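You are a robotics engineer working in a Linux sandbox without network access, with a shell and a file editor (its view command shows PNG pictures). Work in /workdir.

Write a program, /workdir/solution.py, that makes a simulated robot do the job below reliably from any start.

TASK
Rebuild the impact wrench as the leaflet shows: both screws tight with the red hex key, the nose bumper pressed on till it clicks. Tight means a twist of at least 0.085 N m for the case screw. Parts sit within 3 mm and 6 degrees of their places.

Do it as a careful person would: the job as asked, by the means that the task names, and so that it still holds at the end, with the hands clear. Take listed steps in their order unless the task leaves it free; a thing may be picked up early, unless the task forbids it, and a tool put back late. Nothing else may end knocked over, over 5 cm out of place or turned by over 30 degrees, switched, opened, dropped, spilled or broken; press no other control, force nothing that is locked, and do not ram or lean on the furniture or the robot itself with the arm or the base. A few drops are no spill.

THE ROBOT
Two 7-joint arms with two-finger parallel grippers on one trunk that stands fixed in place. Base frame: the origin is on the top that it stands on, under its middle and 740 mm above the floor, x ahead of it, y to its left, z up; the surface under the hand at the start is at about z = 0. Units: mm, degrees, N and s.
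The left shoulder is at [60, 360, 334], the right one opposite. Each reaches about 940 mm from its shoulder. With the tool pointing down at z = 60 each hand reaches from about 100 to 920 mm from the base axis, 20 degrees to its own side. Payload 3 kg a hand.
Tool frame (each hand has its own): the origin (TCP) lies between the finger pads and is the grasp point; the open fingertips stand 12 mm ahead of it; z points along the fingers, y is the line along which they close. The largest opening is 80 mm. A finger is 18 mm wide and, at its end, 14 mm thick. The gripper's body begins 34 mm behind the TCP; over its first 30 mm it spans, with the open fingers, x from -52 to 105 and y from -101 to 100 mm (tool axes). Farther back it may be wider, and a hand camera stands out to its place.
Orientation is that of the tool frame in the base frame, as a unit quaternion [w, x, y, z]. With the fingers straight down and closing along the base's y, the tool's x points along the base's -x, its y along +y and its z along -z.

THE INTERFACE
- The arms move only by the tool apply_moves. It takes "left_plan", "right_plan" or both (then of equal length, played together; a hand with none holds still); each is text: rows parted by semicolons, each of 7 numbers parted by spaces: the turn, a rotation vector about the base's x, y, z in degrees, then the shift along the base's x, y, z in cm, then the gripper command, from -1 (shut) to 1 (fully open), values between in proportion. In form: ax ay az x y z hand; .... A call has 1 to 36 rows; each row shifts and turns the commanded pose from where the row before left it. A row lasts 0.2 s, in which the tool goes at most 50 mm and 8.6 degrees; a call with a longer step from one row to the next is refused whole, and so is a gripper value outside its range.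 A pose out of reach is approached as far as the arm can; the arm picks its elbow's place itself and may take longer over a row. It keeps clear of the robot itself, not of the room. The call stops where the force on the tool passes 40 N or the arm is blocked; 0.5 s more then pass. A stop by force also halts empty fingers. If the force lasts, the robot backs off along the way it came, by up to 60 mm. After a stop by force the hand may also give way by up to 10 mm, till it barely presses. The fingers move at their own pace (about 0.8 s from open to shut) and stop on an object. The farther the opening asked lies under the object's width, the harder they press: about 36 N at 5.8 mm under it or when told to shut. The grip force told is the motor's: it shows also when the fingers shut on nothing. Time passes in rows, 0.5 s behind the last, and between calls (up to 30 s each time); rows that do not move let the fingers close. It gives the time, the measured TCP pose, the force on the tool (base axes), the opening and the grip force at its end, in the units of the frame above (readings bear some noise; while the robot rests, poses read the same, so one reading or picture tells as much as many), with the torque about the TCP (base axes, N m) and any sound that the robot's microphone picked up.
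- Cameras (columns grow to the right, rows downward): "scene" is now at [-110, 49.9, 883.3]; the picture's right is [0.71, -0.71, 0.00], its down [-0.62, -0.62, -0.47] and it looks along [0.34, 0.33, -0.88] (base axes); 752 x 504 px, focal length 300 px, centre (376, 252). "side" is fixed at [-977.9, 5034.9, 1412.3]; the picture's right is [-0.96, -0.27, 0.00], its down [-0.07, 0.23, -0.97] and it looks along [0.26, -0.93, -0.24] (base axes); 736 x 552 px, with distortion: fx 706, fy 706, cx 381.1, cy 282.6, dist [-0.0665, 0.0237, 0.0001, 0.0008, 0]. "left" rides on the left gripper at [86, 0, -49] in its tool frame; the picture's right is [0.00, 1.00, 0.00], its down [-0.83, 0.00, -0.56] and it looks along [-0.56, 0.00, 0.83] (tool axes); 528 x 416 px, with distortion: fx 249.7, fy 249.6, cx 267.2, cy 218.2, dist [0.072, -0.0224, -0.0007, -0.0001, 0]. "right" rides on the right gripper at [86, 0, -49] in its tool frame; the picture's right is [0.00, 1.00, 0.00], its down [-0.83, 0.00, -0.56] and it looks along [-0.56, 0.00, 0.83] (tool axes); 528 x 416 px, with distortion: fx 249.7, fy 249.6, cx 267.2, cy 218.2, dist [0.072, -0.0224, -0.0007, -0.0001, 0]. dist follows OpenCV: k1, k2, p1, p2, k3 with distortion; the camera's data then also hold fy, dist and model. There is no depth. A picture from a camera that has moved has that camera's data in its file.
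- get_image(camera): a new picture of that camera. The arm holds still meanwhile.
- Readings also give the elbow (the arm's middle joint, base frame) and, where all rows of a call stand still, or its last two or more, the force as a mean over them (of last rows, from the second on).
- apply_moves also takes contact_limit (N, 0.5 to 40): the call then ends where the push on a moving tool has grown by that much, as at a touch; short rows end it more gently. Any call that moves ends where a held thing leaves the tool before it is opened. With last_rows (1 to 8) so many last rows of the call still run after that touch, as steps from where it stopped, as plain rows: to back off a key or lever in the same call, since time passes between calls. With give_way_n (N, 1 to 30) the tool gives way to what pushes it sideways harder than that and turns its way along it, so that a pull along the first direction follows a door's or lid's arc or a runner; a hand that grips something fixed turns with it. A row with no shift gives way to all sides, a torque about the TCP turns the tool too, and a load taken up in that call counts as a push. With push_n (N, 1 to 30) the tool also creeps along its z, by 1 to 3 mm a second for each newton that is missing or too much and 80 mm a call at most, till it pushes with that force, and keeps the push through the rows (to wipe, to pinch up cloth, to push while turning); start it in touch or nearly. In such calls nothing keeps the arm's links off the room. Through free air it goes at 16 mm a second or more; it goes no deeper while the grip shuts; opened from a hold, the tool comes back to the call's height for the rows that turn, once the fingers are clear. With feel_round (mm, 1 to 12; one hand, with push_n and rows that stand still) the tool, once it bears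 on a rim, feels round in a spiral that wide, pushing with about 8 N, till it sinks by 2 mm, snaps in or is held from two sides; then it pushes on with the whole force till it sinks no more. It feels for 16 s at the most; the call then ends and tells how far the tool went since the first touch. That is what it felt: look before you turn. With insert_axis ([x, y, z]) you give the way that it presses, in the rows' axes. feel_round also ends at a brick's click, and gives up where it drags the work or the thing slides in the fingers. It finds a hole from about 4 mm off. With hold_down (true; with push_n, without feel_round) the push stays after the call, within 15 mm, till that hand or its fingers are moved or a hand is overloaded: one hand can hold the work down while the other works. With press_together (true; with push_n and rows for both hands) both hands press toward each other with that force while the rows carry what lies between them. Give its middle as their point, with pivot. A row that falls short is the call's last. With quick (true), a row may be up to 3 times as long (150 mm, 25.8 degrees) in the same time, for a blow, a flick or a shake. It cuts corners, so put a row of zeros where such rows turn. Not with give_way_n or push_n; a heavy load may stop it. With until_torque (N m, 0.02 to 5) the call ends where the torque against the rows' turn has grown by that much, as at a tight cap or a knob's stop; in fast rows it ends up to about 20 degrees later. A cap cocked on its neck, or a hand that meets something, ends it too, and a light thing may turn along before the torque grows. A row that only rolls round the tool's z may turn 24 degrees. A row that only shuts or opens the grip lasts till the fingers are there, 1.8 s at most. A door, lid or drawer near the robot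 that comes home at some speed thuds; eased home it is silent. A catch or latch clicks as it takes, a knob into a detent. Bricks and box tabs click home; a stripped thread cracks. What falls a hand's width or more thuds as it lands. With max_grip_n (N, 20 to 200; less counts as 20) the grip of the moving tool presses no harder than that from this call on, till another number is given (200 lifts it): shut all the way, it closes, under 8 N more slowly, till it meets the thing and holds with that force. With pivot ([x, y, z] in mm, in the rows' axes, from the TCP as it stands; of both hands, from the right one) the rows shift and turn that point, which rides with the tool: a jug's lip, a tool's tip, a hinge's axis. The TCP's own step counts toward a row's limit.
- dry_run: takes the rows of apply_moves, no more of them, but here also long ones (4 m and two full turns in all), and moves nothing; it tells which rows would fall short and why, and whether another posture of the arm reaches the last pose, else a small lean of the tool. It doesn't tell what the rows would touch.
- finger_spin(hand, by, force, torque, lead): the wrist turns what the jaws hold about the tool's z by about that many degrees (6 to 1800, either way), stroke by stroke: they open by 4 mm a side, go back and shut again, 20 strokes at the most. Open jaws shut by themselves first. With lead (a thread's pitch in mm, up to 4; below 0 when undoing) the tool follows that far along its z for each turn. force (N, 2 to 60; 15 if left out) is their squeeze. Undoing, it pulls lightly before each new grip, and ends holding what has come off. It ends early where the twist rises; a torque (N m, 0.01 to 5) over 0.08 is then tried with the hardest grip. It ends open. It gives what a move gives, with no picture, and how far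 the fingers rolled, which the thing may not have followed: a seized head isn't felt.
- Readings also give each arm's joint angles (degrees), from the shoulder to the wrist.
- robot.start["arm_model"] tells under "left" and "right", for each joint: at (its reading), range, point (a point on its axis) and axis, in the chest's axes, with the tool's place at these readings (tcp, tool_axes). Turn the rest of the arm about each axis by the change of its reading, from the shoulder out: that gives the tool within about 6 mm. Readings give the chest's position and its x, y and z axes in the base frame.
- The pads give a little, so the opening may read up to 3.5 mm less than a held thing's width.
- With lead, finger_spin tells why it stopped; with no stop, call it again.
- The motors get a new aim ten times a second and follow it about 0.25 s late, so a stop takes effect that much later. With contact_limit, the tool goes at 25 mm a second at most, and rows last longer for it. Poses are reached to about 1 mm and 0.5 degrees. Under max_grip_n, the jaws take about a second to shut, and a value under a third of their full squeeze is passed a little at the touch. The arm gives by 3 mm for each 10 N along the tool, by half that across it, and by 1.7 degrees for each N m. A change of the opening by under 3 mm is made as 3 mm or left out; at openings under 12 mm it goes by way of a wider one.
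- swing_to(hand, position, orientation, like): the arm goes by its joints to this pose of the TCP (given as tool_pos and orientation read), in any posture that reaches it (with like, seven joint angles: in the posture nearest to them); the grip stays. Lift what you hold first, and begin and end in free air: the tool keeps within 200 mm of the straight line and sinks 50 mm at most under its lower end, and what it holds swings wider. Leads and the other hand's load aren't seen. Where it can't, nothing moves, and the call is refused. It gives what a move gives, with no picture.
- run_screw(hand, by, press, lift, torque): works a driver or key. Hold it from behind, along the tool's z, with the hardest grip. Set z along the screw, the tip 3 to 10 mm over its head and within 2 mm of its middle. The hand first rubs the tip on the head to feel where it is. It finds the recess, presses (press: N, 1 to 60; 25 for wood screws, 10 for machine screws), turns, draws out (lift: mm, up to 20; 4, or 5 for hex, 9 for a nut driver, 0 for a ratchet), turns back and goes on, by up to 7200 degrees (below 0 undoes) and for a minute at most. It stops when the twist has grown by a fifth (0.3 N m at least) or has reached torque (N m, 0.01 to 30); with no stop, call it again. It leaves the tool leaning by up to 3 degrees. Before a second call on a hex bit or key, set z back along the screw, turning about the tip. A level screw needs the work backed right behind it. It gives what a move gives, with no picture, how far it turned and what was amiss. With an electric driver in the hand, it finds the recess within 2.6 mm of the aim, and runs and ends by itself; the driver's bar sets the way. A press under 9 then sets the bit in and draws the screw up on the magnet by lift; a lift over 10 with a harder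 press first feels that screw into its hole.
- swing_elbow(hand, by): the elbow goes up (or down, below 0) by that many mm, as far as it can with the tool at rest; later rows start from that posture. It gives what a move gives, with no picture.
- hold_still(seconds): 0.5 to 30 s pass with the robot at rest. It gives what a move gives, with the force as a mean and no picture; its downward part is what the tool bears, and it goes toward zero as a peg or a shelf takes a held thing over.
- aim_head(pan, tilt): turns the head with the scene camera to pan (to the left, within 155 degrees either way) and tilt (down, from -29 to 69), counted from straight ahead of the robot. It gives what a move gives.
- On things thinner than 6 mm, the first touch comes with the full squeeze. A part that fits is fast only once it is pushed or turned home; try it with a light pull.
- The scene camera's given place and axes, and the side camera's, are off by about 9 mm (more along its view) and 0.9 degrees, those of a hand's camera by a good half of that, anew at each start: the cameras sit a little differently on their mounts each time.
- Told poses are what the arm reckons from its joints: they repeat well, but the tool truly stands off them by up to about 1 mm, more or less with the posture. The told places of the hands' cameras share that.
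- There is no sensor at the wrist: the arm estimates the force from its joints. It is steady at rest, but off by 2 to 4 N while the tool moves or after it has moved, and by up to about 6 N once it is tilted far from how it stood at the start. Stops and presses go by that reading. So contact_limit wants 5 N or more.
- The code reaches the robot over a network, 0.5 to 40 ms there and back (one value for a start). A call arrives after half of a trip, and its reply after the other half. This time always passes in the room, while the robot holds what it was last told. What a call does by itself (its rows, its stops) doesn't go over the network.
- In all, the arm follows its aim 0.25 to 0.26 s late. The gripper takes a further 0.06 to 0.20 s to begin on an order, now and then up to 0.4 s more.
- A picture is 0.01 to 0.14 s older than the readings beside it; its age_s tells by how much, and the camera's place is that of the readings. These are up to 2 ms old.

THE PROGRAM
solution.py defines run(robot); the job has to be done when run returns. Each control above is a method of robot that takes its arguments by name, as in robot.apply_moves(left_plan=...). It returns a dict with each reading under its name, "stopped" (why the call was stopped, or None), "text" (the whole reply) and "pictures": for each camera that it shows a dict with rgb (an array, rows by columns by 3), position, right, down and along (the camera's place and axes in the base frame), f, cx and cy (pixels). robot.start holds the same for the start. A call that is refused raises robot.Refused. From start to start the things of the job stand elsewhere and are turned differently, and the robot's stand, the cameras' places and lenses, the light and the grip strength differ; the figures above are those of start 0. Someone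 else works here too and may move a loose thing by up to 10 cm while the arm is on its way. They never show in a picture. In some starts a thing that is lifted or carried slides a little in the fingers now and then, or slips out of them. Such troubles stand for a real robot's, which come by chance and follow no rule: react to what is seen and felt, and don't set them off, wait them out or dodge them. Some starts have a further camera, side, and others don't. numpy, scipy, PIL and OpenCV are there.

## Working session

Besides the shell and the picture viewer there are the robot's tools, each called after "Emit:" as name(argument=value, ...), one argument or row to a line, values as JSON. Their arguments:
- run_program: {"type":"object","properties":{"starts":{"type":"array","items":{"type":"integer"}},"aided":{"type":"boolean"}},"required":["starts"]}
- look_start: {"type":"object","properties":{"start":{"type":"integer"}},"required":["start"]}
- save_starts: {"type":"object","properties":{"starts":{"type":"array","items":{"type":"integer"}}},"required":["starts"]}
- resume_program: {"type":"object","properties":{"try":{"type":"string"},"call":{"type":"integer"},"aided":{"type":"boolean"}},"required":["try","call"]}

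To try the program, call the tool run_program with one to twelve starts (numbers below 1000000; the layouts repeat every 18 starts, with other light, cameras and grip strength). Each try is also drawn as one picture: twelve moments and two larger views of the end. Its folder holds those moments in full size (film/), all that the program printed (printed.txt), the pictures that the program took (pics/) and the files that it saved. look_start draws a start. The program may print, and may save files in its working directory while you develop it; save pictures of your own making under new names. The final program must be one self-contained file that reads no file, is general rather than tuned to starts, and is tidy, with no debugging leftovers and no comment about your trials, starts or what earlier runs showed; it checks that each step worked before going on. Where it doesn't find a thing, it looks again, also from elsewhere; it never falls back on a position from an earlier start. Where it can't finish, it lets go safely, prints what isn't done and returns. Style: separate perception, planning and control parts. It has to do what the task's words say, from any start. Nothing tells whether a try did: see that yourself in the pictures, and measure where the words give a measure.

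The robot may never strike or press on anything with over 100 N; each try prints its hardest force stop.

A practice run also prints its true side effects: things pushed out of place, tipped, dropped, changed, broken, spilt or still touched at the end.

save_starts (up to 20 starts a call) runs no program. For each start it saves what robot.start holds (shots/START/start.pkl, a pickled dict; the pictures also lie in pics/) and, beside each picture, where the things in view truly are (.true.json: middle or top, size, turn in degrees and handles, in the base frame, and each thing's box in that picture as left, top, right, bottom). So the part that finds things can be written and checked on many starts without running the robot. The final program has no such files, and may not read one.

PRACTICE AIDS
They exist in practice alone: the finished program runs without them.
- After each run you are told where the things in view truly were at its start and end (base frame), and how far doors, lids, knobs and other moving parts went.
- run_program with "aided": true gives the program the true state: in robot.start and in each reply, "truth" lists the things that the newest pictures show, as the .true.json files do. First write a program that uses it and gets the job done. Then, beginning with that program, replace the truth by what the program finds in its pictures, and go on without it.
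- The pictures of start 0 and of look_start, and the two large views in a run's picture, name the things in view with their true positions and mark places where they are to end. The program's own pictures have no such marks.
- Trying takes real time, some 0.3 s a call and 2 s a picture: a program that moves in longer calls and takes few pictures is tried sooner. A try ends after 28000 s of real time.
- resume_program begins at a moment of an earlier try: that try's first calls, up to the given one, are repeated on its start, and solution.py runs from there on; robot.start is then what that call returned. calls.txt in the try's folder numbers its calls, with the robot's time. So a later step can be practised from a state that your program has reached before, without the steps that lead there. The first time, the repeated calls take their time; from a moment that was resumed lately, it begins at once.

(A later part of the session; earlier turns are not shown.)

View /workdir/m.png

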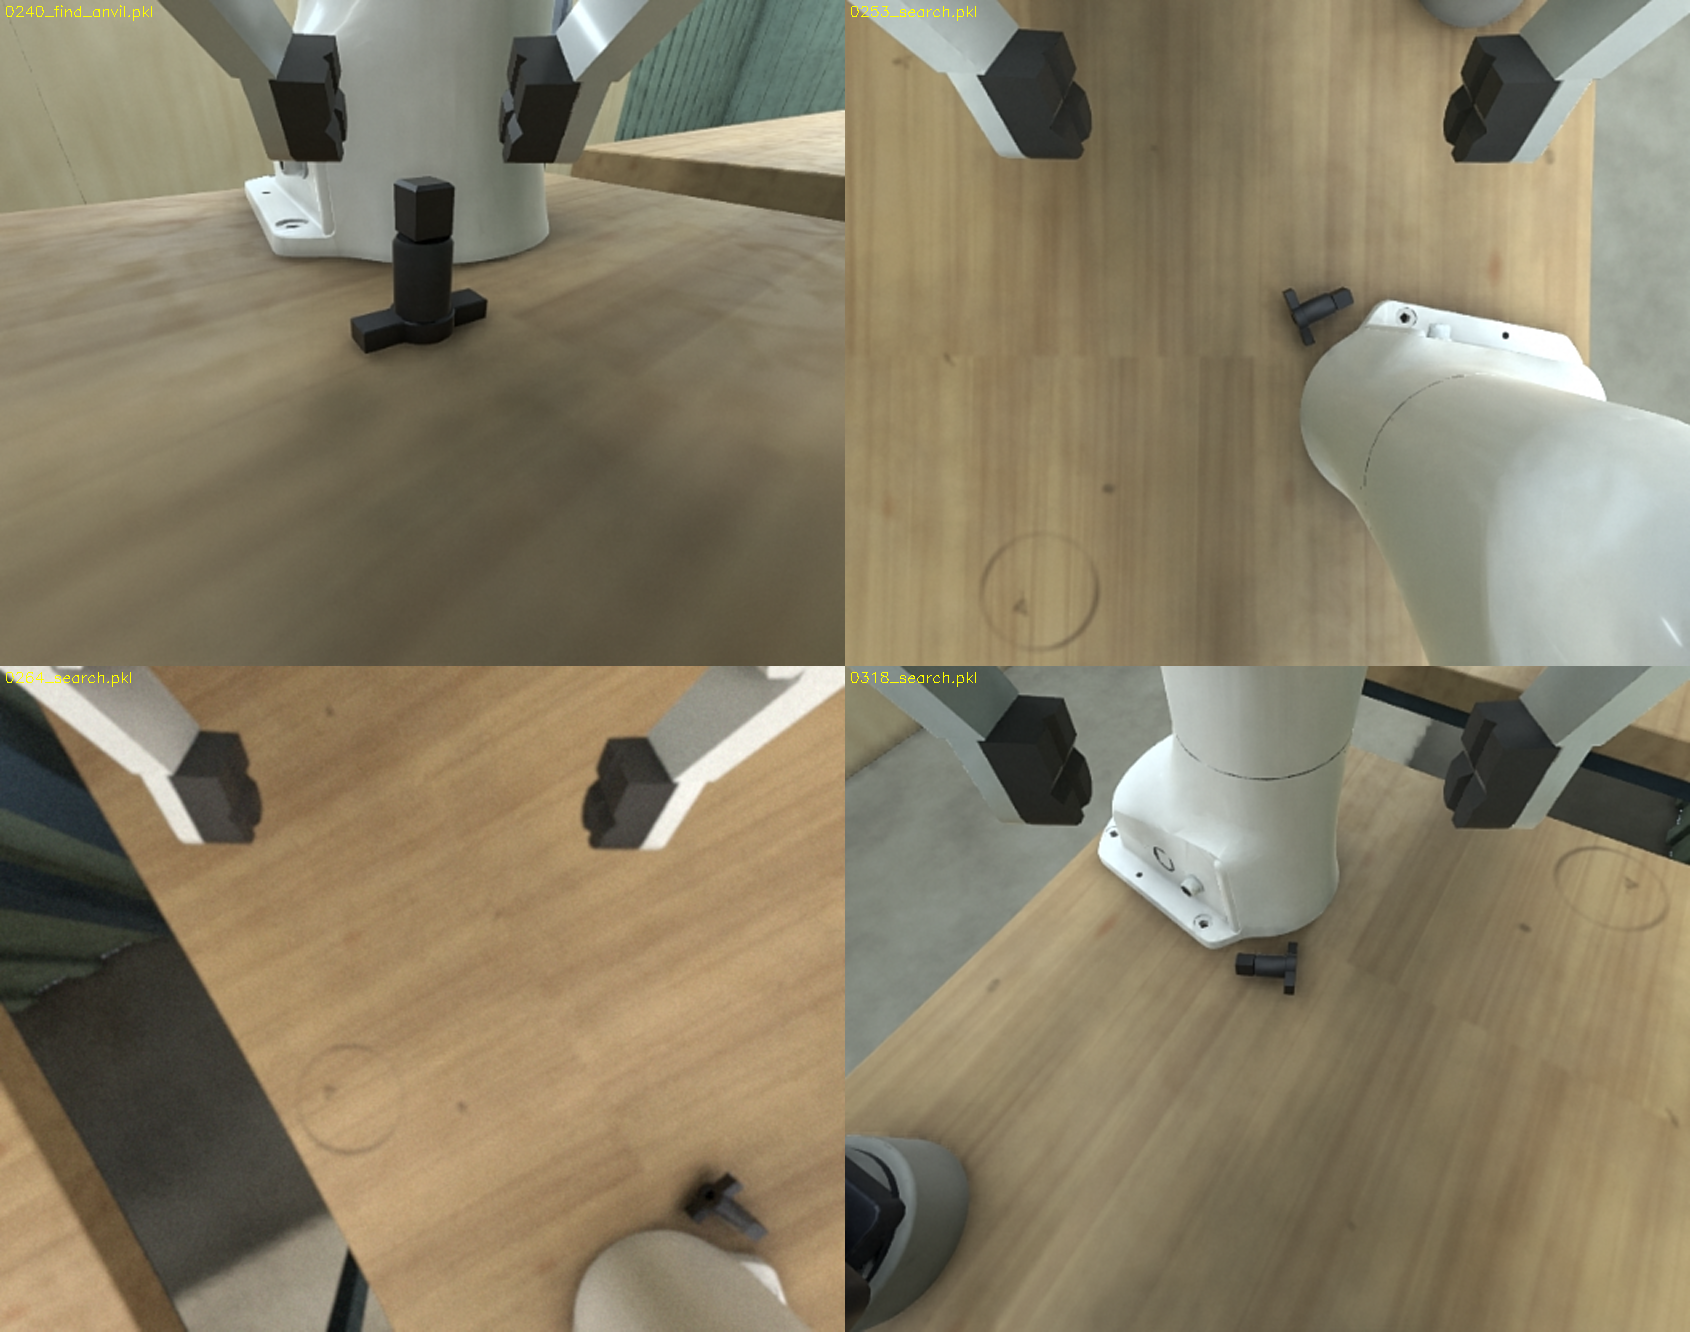

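```bash
cd /workdir && ls src dev | head -150 && wc -l src/*.py
```

```text
dev:
ayaw.py
ayaw2.py
bundle.py
cal2.pkl
crop.py
d_plan_old.py
depth.py
det10.pkl
dims.py
e1.py
e10.py
e11.py
e12.py
e13.py
e14.py
e15.py
e16.py
e2.py
e3.py
e4.py
e5.py
e6.py
e7.py
e8.py
e9.py
ed.py
ins.py
ins2.py
kin0.py
kl.sh
lg.sh
lib0.py
mk.sh
mont.py
mounts.pkl
off.py
padcal.pkl
pre.py
res.py
rs.py
rs2.pkl
rs2.py
rs3.py
rs4.py
rs5.py
sh1.py
show.py
side.py
side2.py
side3.py
side4.py
side5.py
slides.py
slips.py
src_v1
src_v10
src_v11
src_v2
src_v3
src_v4
src_v5
src_v6
src_v7
src_v8
src_v9
stub.py
t10.py
t11.py
t12.py
t13.py
t14.py
t15.py
t16.py
t17.py
t18.py
t19.py
t20.py
t21.py
t22.py
t23.py
t24.py
t25.py
t26.py
t27.py
t28.py
t29.py
t3.py
t30.py
t31.py
t32.py
t33.py
t34.py
t35.py
t36.py
t37.py
t4.py
t40.py
t41.py
t42.py
t43.py
t44.py
t45.py
t46.py
t5.py
t50.py
t51.py
t52.py
t53.py
t54.py
t55.py
t56.py
t57.py
t58.py
t6.py
t60.py
t7.py
t8.py
t9.py
t_kin.py
t_kin2.py
tr.py
trace.py
unused.py
vis.py
vis2.py
w1.py
x_aided.py
x_cut.py
x_cut2.py
x_cut3.py
x_drop.py
x_fall.py
x_key.py
x_keydrop.py
x_res.py
x_slip.py
x_tip.py
yaws.py

src:
a_head.py
b_parts.py
b_shapes.py
c_eyes.py
c_vision.py
d_plan.py
e_ctrl.py
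f_work.py
   105 src/a_head.py
   298 src/b_parts.py
   185 src/b_shapes.py
   202 src/c_eyes.py
   297 src/c_vision.py
   785 src/d_plan.py
   144 src/e_ctrl.py
   541 src/f_work.py
  2557 total
```

```bash
cd /workdir && sed -n 1,420p src/f_work.py
```

```text
class Mover:
    """Moves the arms through the air, and takes things and puts them down."""

    def __init__(self, robot):
        self.link = Link(robot)
        self.hands = {side: Hand(self.link, side) for side in OTHER}
        self.bench = Bench()
        self.planner = Planner(self.hands, self.bench)
        self.eyes = Eyes(self.link, self.bench)

    def travel(self, hand, joints, tool=None):
        """Take an arm to a posture. Where it can, it carries its load there upright and slowly."""
        way = self.planner.way(hand, joints)
        level = hand.load and self.planner.level_way(hand, way)
        if level and hand.can_glide(*level):
            if hand.glide(*level, step=30)["stopped"]:
                raise Trouble(f"the {hand.side} arm was stopped on its way")
            way = self.planner.way(hand, joints)
        for stop in way[:-1]:
            hand.swing(stop)
        hand.swing(way[-1], tool)

    def park(self, hand, joints=ArmPlanner.PARKS[0]):
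        if np.abs(hand.joints - joints).max() > 10:
            self.travel(hand, joints)

    def go(self, reach):
        self.park(self.hands[OTHER[reach.side]], reach.park)
        self.travel(self.hands[reach.side], reach.joints, reach.hover)

    def rise(self, hand, height):
        """Go up till the fingers, or what they hold, are at that height, or as far as the arm can."""
        lowest = hand.held_pose[2, 3] if hand.load else hand.pose[2, 3] - FINGERTIP
        targets = [raised(hand.pose, share * (height - lowest)) for share in (1, 0.7, 0.4, 0.2)]
        for target in targets if height > lowest + 5 else []:
            if hand.can_glide(target):
                hand.glide(target)
                return

    def inspect(self, hand, thing):
        """Look at a loose thing from above, if the arm can. Whether it is still there."""
        for distance, slant in ((200, 10), (200, 30), (280, 20)):
            reach = self.planner.looking(hand.side, thing.pose[:3, 3], distance + thing.kind.height, slant)
            if reach:
                self.go(reach)
                return self.eyes.find(hand, thing, others=True)
        return True

    def grasp(self, thing, reach):
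        """Try one grip. Whether the thing is now held; it is not if it was not where it was thought to be."""
        hand, kind = self.hands[reach.side], thing.kind
        grip = inverse(thing.pose) @ reach.tool
        camera_looks_flat = (reach.tool @ MOUNT)[2, 2] > -0.7
        if camera_looks_flat and not self.inspect(hand, thing):
            return False
        self.go(reach)
        hand.set_fingers(kind.opening)
        for close in (False, True):
            if close:
                hand.glide(backed_off(thing.pose @ grip, kind.close_look))
            there = self.eyes.find(hand, thing, others=not close)
            tool = thing.pose @ grip
            cost = self.planner.hand_cost([tool, backed_off(tool, 35)], kind.opening, self.bench.room(thing), 1.5)
            if not there or cost is None or length(turn_between(tool, reach.tool)) > 25:
                self.rise(hand, 120)
                return False
        if not hand.can_glide(tool):
            self.rise(hand, 120)
            raise Trouble("the grip is out of reach")
        if not hand.glide(tool, step=5, contact_limit=8)["stopped"]:
            hand.settle(tool)
            if hand.shut_on(thing):
                self.bench.things.remove(thing)
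                self.bench.carried.add(kind.part)
                hand.glide(raised(hand.pose, kind.sunk + 5), step=10)
                self.rise(hand, max(120, self.bench.height_at(thing.pose) + 15))
                return True
        hand.glide(backed_off(tool, kind.close_look))
        self.rise(hand, 120)
        raise Trouble(f"the fingers did not get round the {kind.name}")

    def take(self, thing, seat=None):
        """Take a thing, if need be after getting it, or what is in the way, to a free place. Gives the hand."""
        failed = []
        for _ in range(10):
            if thing not in self.bench.things:
                raise Gone(thing.kind, thing.pose)
            reach = self.planner.taking(thing, seat, failed)
            if reach is None:
                self.make_room(thing, seat, failed)
                continue
            try:
                if self.grasp(thing, reach):
                    return self.hands[reach.side]
            except Trouble:
                failed.append(reach)
        raise Trouble(f"could not take the {thing.kind.name}")

    def make_room(self, thing, seat, failed):
        """Move a thing that cannot be taken for its seat, or else what is in the way of that, to a free place."""
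        if seat and thing.kind not in (WASHER, SCREW) and self.planner.taking(thing, None, failed):
            return self.set_down(self.take(thing), seat)
        blocker = self.planner.blocker(thing, failed)
        if blocker is None:
            return self.shove(thing)
        self.set_down(self.take(blocker), None)

    def shove(self, thing):
        """Push a thing that no hand can get round to where it has more room. It then has to be found again."""
        plans = ((shift, self.planner.shoving(thing, shift)) for shift in self.planner.shoves(thing))
        for shift, reach in islice((plan for plan in plans if plan[1]), 3):
            hand, end = self.hands[reach.side], shifted(reach.tool, shift)
            self.go(reach)
            hand.set_fingers(0)
            if hand.can_glide(reach.tool, end):
                self.bench.doubt(thing)
                self.bench.carried.add(thing.kind.part)
                if not hand.glide(reach.tool, step=5, contact_limit=8)["stopped"]:
                    hand.glide(end, step=5, contact_limit=12)
                hand.glide(backed_off(hand.pose, 70), step=10)
                raise Gone(thing.kind, shifted(thing.pose, shift))
        self.bench.doubt(thing)
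        raise Trouble(f"there is no room for the hand round the {thing.kind.name}")

    def bring(self, hand, seat):
        """Carry the held thing to above its seat. Gives the pose that it is to have there."""
        failed = []
        for _ in range(5):
            placing = partial(self.planner.placing, hand.side, hand.load.thing, hand.load.grip, seat)
            reach = placing(failed) or failed and placing()
            if not reach:
                break
            with suppress(Trouble):
                self.go(reach)
                if hand.can_glide(reach.tool):
                    return reach.tool @ inverse(hand.load.grip)
                hand.planner.barred.append(reach.joints)
            failed.append(reach)
        raise Trouble(f"could not bring the {hand.load.kind.name} to its place")

    def line_up(self, hand, seat):
        """Hold the thing just over its seat, going by what the camera sees. Gives the tool's pose at the seat."""
        for _ in range(3):
            goal, grip = self.bring(hand, seat), hand.load.grip
            target = self.eyes.aim(hand, goal, seat.landmark)
            if length(turn_between(grip, hand.load.grip)) < 5:
                hand.glide(raised(target, seat.entry + 5), step=10)
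                target = self.eyes.aim(hand, goal, seat.landmark)
            if length(turn_between(grip, hand.load.grip)) < 5:
                hand.glide(raised(target, seat.entry + 3))
                hand.settle(raised(target, seat.entry + 3))
                return target
            self.rise(hand, seat.pose[2, 3] + seat.top + 20)
        raise Trouble(f"the {hand.load.kind.name} keeps turning in the fingers")

    def draw_out(self, hand, seat):
        """Lift the held thing clear of its seat, unless it sticks. Look whether a long one has been levered round."""
        lift = max(0, seat.pose[2, 3] + seat.entry + 6 - hand.held_pose[2, 3])
        if hand.glide(raised(hand.pose, lift), step=6)["stopped"]:
            raise Gone(self.let_go(hand, hand.held_pose).kind, seat.pose)
        views = []
        for _ in range(3 if hand.load.kind in (SCREW, KEY) else 0):
            self.rise(hand, hand.held_pose[2, 3] + 25)
            views.append(self.eyes.look(hand))
        if views:
            self.eyes.refind_grip(views, hand)
        self.rise(hand, seat.pose[2, 3] + seat.top + 10)

    def is_home(self, hand, depth):
        """Whether the held thing has gone down to a depth. It may have slid in the fingers on the way."""
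        if hand.held_pose[2, 3] - depth > 3.5:
            self.eyes.correct_grip(self.eyes.look(hand), hand)
        return -5 < hand.held_pose[2, 3] - depth < 3.5

    def insert(self, hand, seat):
        """Lower the held thing into its seat, slowly where it may touch. Gives its pose there."""
        depth = seat.pose[2, 3]
        for _ in range(3):
            mouth = target = self.line_up(hand, seat)
            if seat.ends:
                foot = (mouth @ inverse(hand.load.grip))[:3, 3]
                miss = min(moved(self.bench.plate, seat.ends) - foot, key=length) * (1, 1, 0)
                target = shifted(mouth, miss * min(1, 4 / length(miss)))
            hand.glide(raised(mouth, max(seat.entry - 4, 4)), raised(target, 4), raised(target, -3),
                       step=(1.3, 2.5, 1.0), contact_limit=6)
            if hand.held_pose[2, 3] - depth > 2:
                hand.play(np.zeros((5, 6)), push_n=7, insert_axis=[0, 0, -1])
            if not self.is_home(hand, depth):
                hand.play(np.zeros((3, 6)), push_n=10, feel_round=3, insert_axis=[0, 0, -1])
            if self.is_home(hand, depth):
                return standing((*hand.held_pose[:2, 3], depth), yaw_of(hand.held_pose))
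            self.draw_out(hand, seat)
        raise Trouble(f"the {hand.load.kind.name} does not go in")

    def let_go(self, hand, where):
        """Open the fingers and lift them clear. Gives the thing that they held."""
        thing, hand.load = hand.load.thing, None
        thing.pose = where
        hand.set_fingers(thing.kind.release)
        hand.glide(raised(hand.pose, 15), step=8)
        self.rise(hand, max(125, self.bench.height_at(where) + 25, where[2, 3] + thing.kind.height + 25))
        return thing

    def put(self, hand, seat):
        """Leave the held thing loose at a place on the bench or in its holder."""
        thing = self.let_go(hand, self.insert(hand, seat))
        self.bench.things.append(thing)
        if not self.eyes.find(hand, thing):
            raise Gone(thing.kind, thing.pose)

    def spare_seat(self, hand, then=None):
        seat = self.planner.spare_seat(hand, then)
        if seat is None:
            raise Trouble(f"there is no free place for the {hand.load.kind.name}")
        return seat

    def set_down(self, hand, then):
        self.put(hand, self.spare_seat(hand, then))

    def lay_down(self, hand):
        """Lower the held thing, however it lies in the fingers, till it meets a free place of the bench."""
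        kind = hand.load.kind
        for seat in self.planner.free_places(hand.side, hand.load.thing):
            reach = self.planner.hovering([hand.side], raised(seat.pose, kind.height + 40))
            if reach:
                self.go(reach)
                hand.glide(raised(reach.tool, FINGERTIP - reach.tool[2, 3]), step=3, contact_limit=6)
                self.let_go(hand, seat.pose)
                raise Gone(kind, seat.pose)

    def pass_over(self, giver):
        """Hand a fallen part to the other hand, which takes it by its top. Gives that hand."""
        kind, taker = giver.load.kind, self.hands[OTHER[giver.side]]
        give = self.planner.meeting(giver.side, kind, giver.load.grip)
        if give is None:
            raise Trouble("the hands cannot meet")
        take = give.partner
        self.go(give)
        self.travel(taker, take.joints, take.hover)
        taker.set_fingers(kind.part.opening)
        passed = Thing(kind.part, giver.held_pose @ kind.shape.rest)
        stopped = taker.glide(backed_off(take.tool, 40), take.tool, step=(20, 5), contact_limit=8)["stopped"]
        if stopped or not taker.shut_on(passed):
            taker.glide(take.hover)
            raise Trouble(f"the {kind.name} could not be passed on")
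        passed.pose, giver.load = None, None
        giver.set_fingers(kind.opening)
        giver.glide(backed_off(giver.pose, 90), step=10)
        return taker

    def stand_up(self, hand):
        """Turn a fallen part upright with the hand that holds it, and lower it to a free place. Gives that place."""
        reach = self.planner.righting(hand.side, hand.load.kind, hand.load.grip)
        if reach is None:
            raise Trouble(f"the {hand.load.kind.name} cannot be stood up")
        self.go(reach)
        hand.glide(raised(reach.tool, 25))
        hand.glide(reach.tool, step=2.5, contact_limit=8)
        return standing((*hand.held_pose[:2, 3], 0))

    def take_fallen(self, thing, seat):
        """Get a fallen part upright into a hand. Where that grip won't do for its seat, stand it on a free place."""
        hand = self.take(thing, seat)
        if thing.kind.handy:
            where = self.stand_up(hand)
        else:
            hand = self.pass_over(hand)
            if (thing.kind.period or not thing.kind.part.period) and self.planner.can_place(hand, seat):
                return hand
            where = self.insert(hand, self.spare_seat(hand, seat))
        raise Gone(self.let_go(hand, where).kind, where)

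    def put_back(self):
        """Leave what the hands hold where it was taken from, or else at another free place."""
        for hand in self.hands.values():
            with suppress(Trouble):
                if hand.load and hand.load.thing.pose is not None:
                    self.put(hand, self.planner.home_seat(hand.load.thing))
            with suppress(Trouble):
                if hand.load:
                    self.set_down(hand, None)
            if hand.load:
                self.lay_down(hand)


class Worker(Mover):
    """Does the steps of the job."""

    SPOTS = [("left", 400, 400), ("left", 390, 100), ("left", 190, -60), ("left", 270, -330),
             ("right", 400, -280), ("right", 380, -20), ("right", 180, 150), ("right", 280, 400)]
    OUTSKIRTS = [("left", 300, 620), ("left", 600, 480), ("left", 100, 100), ("right", 600, -450), ("right", 330, -560)]
    TWIST = 0.15

    def __init__(self, robot):
        super().__init__(robot)
        self.key_home = KEY_HOME

    def views_of(self, spots, slant=0):
        """Pictures of places on the bench, from high above."""
        views = []
        for side, x, y in spots:
            hand, reach = self.hands[side], self.planner.looking(side, (x, y, 0), 340, slant)
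            if reach:
                self.go(reach)
                if hand.gap < 70:
                    hand.set_fingers(80)
                views.append(self.eyes.look(hand))
        return views

    def calibrate(self, hand):
        """Picture the plate from three sides, turning only the last joint, to true the hand's camera."""
        for height in (110, 135):
            reach = self.planner.hovering([hand.side], raised(self.bench.plate, height))
            if reach:
                self.park(self.hands[OTHER[hand.side]], reach.park)
                views = []
                for roll in sorted((-160, -45, 75), reverse=hand.joints[6] > -45):
                    self.travel(hand, np.r_[reach.joints[:6], roll])
                    views.append(self.eyes.look(hand))
                if self.eyes.true_camera(views):
                    return
        raise Trouble(f"the {hand.side} camera does not show the motor's plate well")

    def survey(self):
        """Learn how the cameras sit and where all things are."""
        views = self.views_of(self.SPOTS)
        for camera in self.eyes.cameras.values():
            self.eyes.place_camera([view for view in views if view.source is camera])
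        if not self.eyes.find_fixtures(views):
            views += self.views_of(self.SPOTS, slant=20)
            if not self.eyes.find_fixtures(views):
                raise Trouble("the jig, the rack or the leaflet is not to be seen")
        for side in ("right", "left"):
            self.calibrate(self.hands[side])
        self.eyes.take_stock(views)
        self.search()
        rack_yaw = yaw_of(self.bench.fixtures[RACK])
        for washer in self.bench.loose(WASHER):
            self.bench.fixtures[STAND] = standing((*washer.pose[:2, 3], 0), rack_yaw)
        for key in self.bench.loose(KEY):
            self.key_home = replace(KEY_HOME, pose=standing(KEY_HOLE, yaw_of(key.pose) - rack_yaw))

    def look_round(self, place, slant=0):
        """Take stock of the bench round a place."""
        sides = sorted(self.hands, key=lambda side: self.planner.bias(side, place))
        for slant, side in product((slant, 25, 40), sides):
            views = self.views_of([(side, *place[:2, 3])], slant)
            if views:
                return self.eyes.take_stock(views)
        return []

    def look_over(self, spots, slant):
        """Take stock from pictures of many places: together, then one by one, as some may not show what others do."""
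        views = self.views_of(spots, slant)
        leads = self.eyes.take_stock(views)
        for view in views:
            if self.bench.missing():
                leads += self.eyes.take_stock([view])
        return leads

    def search(self, place=None):
        """Look for the parts that are missing: round the place where one was last, then all over the bench."""
        rounds = [partial(self.look_round, place)] if place is not None else []
        rounds += [partial(self.look_over, spots, slant)
                   for spots, slant in ((self.SPOTS, 0), (self.OUTSKIRTS, 10), (self.SPOTS, 20))]
        for look in rounds:
            for lead in look()[:2] if self.bench.missing() else []:
                if self.bench.missing():
                    self.look_round(lead, 10)
        if self.bench.missing():
            self.bench.doubted.clear()

    def fetch(self, kind, seat):
        """Have a part of a kind in a grip that suits a seat. Gives the hand."""
        for hand in self.hands.values():
            if hand.load and hand.load.kind is kind and self.planner.can_place(hand, seat):
                return hand
        self.put_back()
        if not self.bench.loose(kind):
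            self.search()
        thing = min(self.bench.loose(kind), key=lambda thing: apart(thing.pose, seat.pose), default=None)
        if thing is None:
            raise Trouble(f"the {kind.name} is not to be seen")
        return self.take_fallen(thing, seat) if thing.kind.fallen else self.take(thing, seat)

    def confirm(self, hand, kind, where):
        """Look, from several sides if need be, whether a part sits at a pose. If so, gives it as a fitted thing."""
        seen = self.eyes.seated(hand, kind, where)
        for bearing in (90, 210):
            reach = seen is None and self.planner.looking(hand.side, where[:3, 3], kind.height + 190, 30,
                                                          yaw_of(hand.pose) + bearing + np.array([0, -30, 30]))
            if reach:
                self.go(reach)
                seen = self.eyes.seated(hand, kind, where)
        if seen is None:
            return None
        self.bench.things.append(Thing(kind, seen, fitted=True))
        return self.bench.things[-1]

    def leave_seated(self, hand, seat, where):
        """Let go of a part in its seat, and make sure that it sits there. Gives the part."""
        kind = self.let_go(hand, where).kind
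        thing = self.confirm(hand, kind, raised(where, -seat.drop))
        if thing is None:
            raise Gone(kind, where)
        return thing

    def fit(self, kind, seat):
        """Put a part in its seat, unless it has got there by itself. If it sits askew, put it in once more."""
        seat = self.bench.resolve(seat)
        hand = self.hands["left" if seat.pose[1, 3] > 0 else "right"]
        thing = kind in self.bench.missing() and self.confirm(hand, kind, raised(seat.pose, -seat.drop))
        for _ in range(2):
            if thing and seat.admits(thing.pose):
                return
            if thing:
                thing.fitted = False
            hand = self.fetch(kind, seat)
```

```bash
cd /workdir && sed -n 420,545p src/f_work.py && cat src/e_ctrl.py
```

```text
            hand = self.fetch(kind, seat)
            thing = self.leave_seated(hand, seat, self.insert(hand, seat))

    def tighten(self, seat):
        """Turn a screw in with the key till the twist has risen twice in a row: a jam can feel like a tight screw."""
        seat, stops, idle = self.bench.resolve(seat), 0, 0
        for _ in range(30):
            hand = self.fetch(KEY, seat)
            self.line_up(hand, seat)
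            reply = hand.call("run_screw", hand=hand.side, by=4000, press=10, lift=5, torque=self.TWIST)
            end = hand.pose
            hand.glide(backed_off(end, 10), step=4)
            self.draw_out(hand, seat)
            tip, why = end @ inverse(hand.load.grip), reply["stopped"] or ""
            if "no room" in why:
                seat = replace(seat, cramped=hand.side)
            stops, idle = (0, 0) if reply.get("turned", 0) > 100 else (stops, idle + 1)
            if "twist" in why and 6 < seat.pose[2, 3] - tip[2, 3] < 17 and apart(tip, seat.pose) < 8:
                stops += 1
            if stops == 2:
                return
            if idle == 7:
                break
        raise Trouble("a screw does not come tight")

    def return_key(self):
        seat = self.bench.resolve(self.key_home)
        if not any(key.kind is KEY and apart(key.pose, seat.pose) < 10 for key in self.bench.loose()):
            self.put(self.fetch(KEY, seat), seat)

    def hover_over(self, where):
        """Hold a hand over the nose, its fingers as far apart as the bumper's rim. Gives the hand and its pose."""
        reach = self.planner.hovering(list(OTHER), where, 45)
        if reach is None:
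            raise Trouble("the nose is out of reach")
        self.go(reach)
        self.hands[reach.side].set_fingers(BUMPER.width - 8)
        return self.hands[reach.side], reach.tool

    def press_bumper(self):
        """Put the bumper over the nose, and press on its rim with the fingertips, harder each time, till it clicks."""
        seat = self.bench.resolve(NOSE)
        if BUMPER not in self.bench.missing():
            hand = self.fetch(BUMPER, seat)
            self.link.sounds.clear()
            self.let_go(hand, self.insert(hand, seat))
        hand, tool = self.hover_over(raised(seat.pose, 60))
        above = self.eyes.drift(self.eyes.look(hand), seat.landmark, [(BUMPER.shape, seat.pose)]) @ tool
        rim = raised(above, BUMPER.height + FINGERTIP - 60)
        hand.glide(raised(rim, 14), raised(rim, -3), step=(10, 1.2), contact_limit=6)
        for force in (16, 22, 29):
            if not self.link.clicked:
                hand.play(np.zeros((8, 6)), push_n=force)
        if not self.link.clicked:
            hand.glide(raised(rim, -14), step=0.5, contact_limit=36)
        hand.glide(above, step=10)
        if not (self.link.clicked and self.confirm(hand, BUMPER, seat.pose)):
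            raise Trouble("the nose bumper does not click on")

    def true_anvil(self):
        """The anvil spins freely in the case. If the work has jogged it round, turn it back by its square drive."""
        place = self.bench.plate @ ANVIL_PLACE
        for height in (70, 75, 65, 85):
            hand, above = self.hover_over(raised(place, height))
            seen = self.eyes.drive(hand, place)
            if seen is None:
                continue
            turn = wrapped(yaw_of(seen) - yaw_of(place), 90)
            if abs(turn) < 4:
                return
            grip = pointing_down((*seen[:2, 3], place[2, 3] + ANVIL.height + 1), yaw_of(above) + turn)
            if not hand.glide(raised(grip, 15), grip, step=4, contact_limit=8)["stopped"]:
                hand.set_fingers(9)
                hand.glide(pointing_down(grip[:3, 3], yaw_of(above)))
                hand.set_fingers(BUMPER.width - 8)
            hand.glide(raised(hand.pose, 20))
        raise Trouble("the anvil is not seen to be turned as the leaflet shows")

    def persist(self, step):
        """Do a step. After a mishap, put things in order and do it again."""
        mishap = None
        for _ in range(16):
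            try:
                if isinstance(mishap, Gone):
                    for hand in self.hands.values():
                        self.rise(hand, 130)
                    self.search(mishap.place)
                elif mishap:
                    self.put_back()
                return step()
            except (Gone, Trouble) as error:
                mishap = error
        raise Trouble(str(mishap))

    def withdraw(self):
        """Let go of what is still held, and lift the hands clear."""
        for move in (self.put_back, *(partial(self.rise, hand, 330) for hand in self.hands.values())):
            try:
                move()
            except (Gone, Trouble) as error:
                print(f"While leaving: {error}")

    def steps(self):
        """The job, as words and what does them."""
        return [("find the parts", self.survey),
                *((f"fit a {kind.name}", partial(self.fit, kind, seat)) for kind, seat in ASSEMBLY),
                *(("tighten a case screw", partial(self.tighten, seat)) for seat in SCREW_HEADS),
                ("put the key back", self.return_key),
                ("press the nose bumper on", self.press_bumper),
                ("check the anvil", self.true_anvil)]


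def run(robot):
    worker = Worker(robot)
    steps = worker.steps()
    try:
        while steps:
            worker.persist(steps[0][1])
            steps.pop(0)
    except Trouble as trouble:
        print(f"Stopped because {trouble}. Not done: {'; '.join(words for words, _ in steps)}.")
    worker.withdraw()


# =============================================================================
# Control
# =============================================================================

class Link:
    """The robot, with its newest readings."""

    def __init__(self, robot):
        self.robot = robot
        self.readings = dict(robot.start)
        self.sounds = []

    @property
    def clicked(self):
        return any("snap" in sound or "click" in sound for sound in self.sounds)

    def call(self, name, **arguments):
        try:
            reply = getattr(self.robot, name)(**arguments)
        except self.robot.Refused as refusal:
            raise Refusal(f"{name} was refused: {refusal}") from refusal
        self.readings.update(reply)
        self.sounds += [reply["heard"]] if reply.get("heard") else []
        return reply


class Hand:
    """The moves of one arm and its gripper."""

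    def __init__(self, link, side):
        self.link, self.side = link, side
        self.kinematics = Kinematics(link.readings["arm_model"][side], link.readings["chest position"])
        self.planner = ArmPlanner(self.kinematics)
        self.opening = self.gap
        self.load = None
        self.aimed = self.pose

    def reading(self, name):
        return np.array(self.link.readings[f"{self.side}_{name}"], float)

    @property
    def pose(self):
        w, x, y, z = self.reading("orientation")
        return pose(self.reading("tool_pos"), Rotation.from_quat([x, y, z, w]).as_rotvec(degrees=True))

    @property
    def joints(self):
        return self.reading("joint angles")

    @property
    def gap(self):
        return float(self.reading("finger_gap"))

    @property
    def held_pose(self):
        return self.pose @ inverse(self.load.grip)

    def call(self, name, **arguments):
        """Make a move, and make sure afterwards that what was held is still there."""
        reply = self.link.call(name, **arguments)
        if self.load and (self.gap < max(2, self.load.kind.width - 5) or "left the tool" in (reply["stopped"] or "")):
            load, self.load = self.load, None
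            self.set_fingers(load.kind.release)
            raise Gone(load.kind, self.pose)
        return reply

    def shut_on(self, thing):
        """Shut the fingers on a thing. Whether they hold it."""
        self.set_fingers(0)
        if not -4.5 < self.gap - thing.kind.width < 2 or self.gap < 2:
            self.set_fingers(thing.kind.opening)
            return False
        self.load = Load(thing, inverse(settled(thing, self.pose)))
        return True

    def plan(self, rows):
        """The argument that plays rows of (turn, shift) with the present grip."""
        grip = np.clip(self.opening / 40 - 1, -1, 1)
        text = "; ".join(" ".join(f"{value:.4f}" for value in (*row[:3], *row[3:] / 10, grip)) for row in rows)
        return {f"{self.side}_plan": text}

    def play(self, rows, **options):
        rows = np.array(rows, float).reshape(-1, 6)
        for first in range(0, len(rows), 36):
            reply = self.call("apply_moves", **self.plan(rows[first:first + 36]), **options)
            if reply["stopped"]:
                break
        return reply

    def rows_through(self, targets, step):
        """Rows shift the arm's aim. After a free move that lies nearer to the last target than the reading does."""
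        rows, start = [], self.pose
        miss = way_between(start, self.aimed)
        if length(miss[:3]) < 1 and length(miss[3:]) < 1.5:
            start = nudged(start, 0.6 * np.roll(miss, 3))
        for target, stride in zip(targets, np.broadcast_to(step, len(targets))):
            way = way_between(start, target)
            count = int(max(1, np.ceil(length(way[:3]) / 8), np.ceil(length(way[3:]) / stride)))
            rows += [way / count] * count
            start = target
        return rows

    def glide(self, *targets, step=20.0, **options):
        """Move in straight lines through poses, step mm a row; each leg may have its own step."""
        rows, self.aimed = self.rows_through(targets, step), targets[-1]
        return self.play(rows, **options)

    def settle(self, target):
        """Take out the error that is left at the end of a move, if it is more than the arm's usual one."""
        miss = way_between(self.pose, target)
        if length(miss[:3]) > 0.8 or length(miss[3:]) > 1.1:
            self.glide(target)

    def can_glide(self, *targets):
        rows = np.array(self.rows_through(targets, 40))
        rows = [some.sum(0) for some in np.array_split(rows, min(36, len(rows)))]
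        reply = self.link.call("dry_run", **self.plan(rows))
        return "would fall short" not in reply["text"]

    def swing(self, joints, tool=None):
        """Go to a posture joint by joint, in pieces that keep near a straight line."""
        start, end = self.pose, self.kinematics.tool(joints) if tool is None else tool
        half = (self.joints + joints) / 2
        middle, small = self.kinematics.tool(half)[:3, 3], np.abs(joints - self.joints).max() < 20
        if small or (length(middle - (start + end)[:3, 3] / 2) < 130 and middle[2] > min(start[2, 3], end[2, 3]) - 30):
            x, y, z, w = Rotation.from_matrix(end[:3, :3]).as_quat()
            try:
                reply = self.call("swing_to", hand=self.side, position=end[:3, 3].tolist(),
                                  orientation=[float(v) for v in (w, x, y, z)], like=[float(q) for q in joints])
                if reply["stopped"]:
                    raise Trouble(f"the {self.side} arm was stopped: {reply['stopped']}")
                return
            except Refusal:
                if small:
                    self.planner.barred.append(joints)
                    raise
        self.swing(half)
        self.swing(joints, tool)

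    def set_fingers(self, opening, **options):
        self.opening = opening
        return self.play(np.zeros((2, 6)), **options)
```

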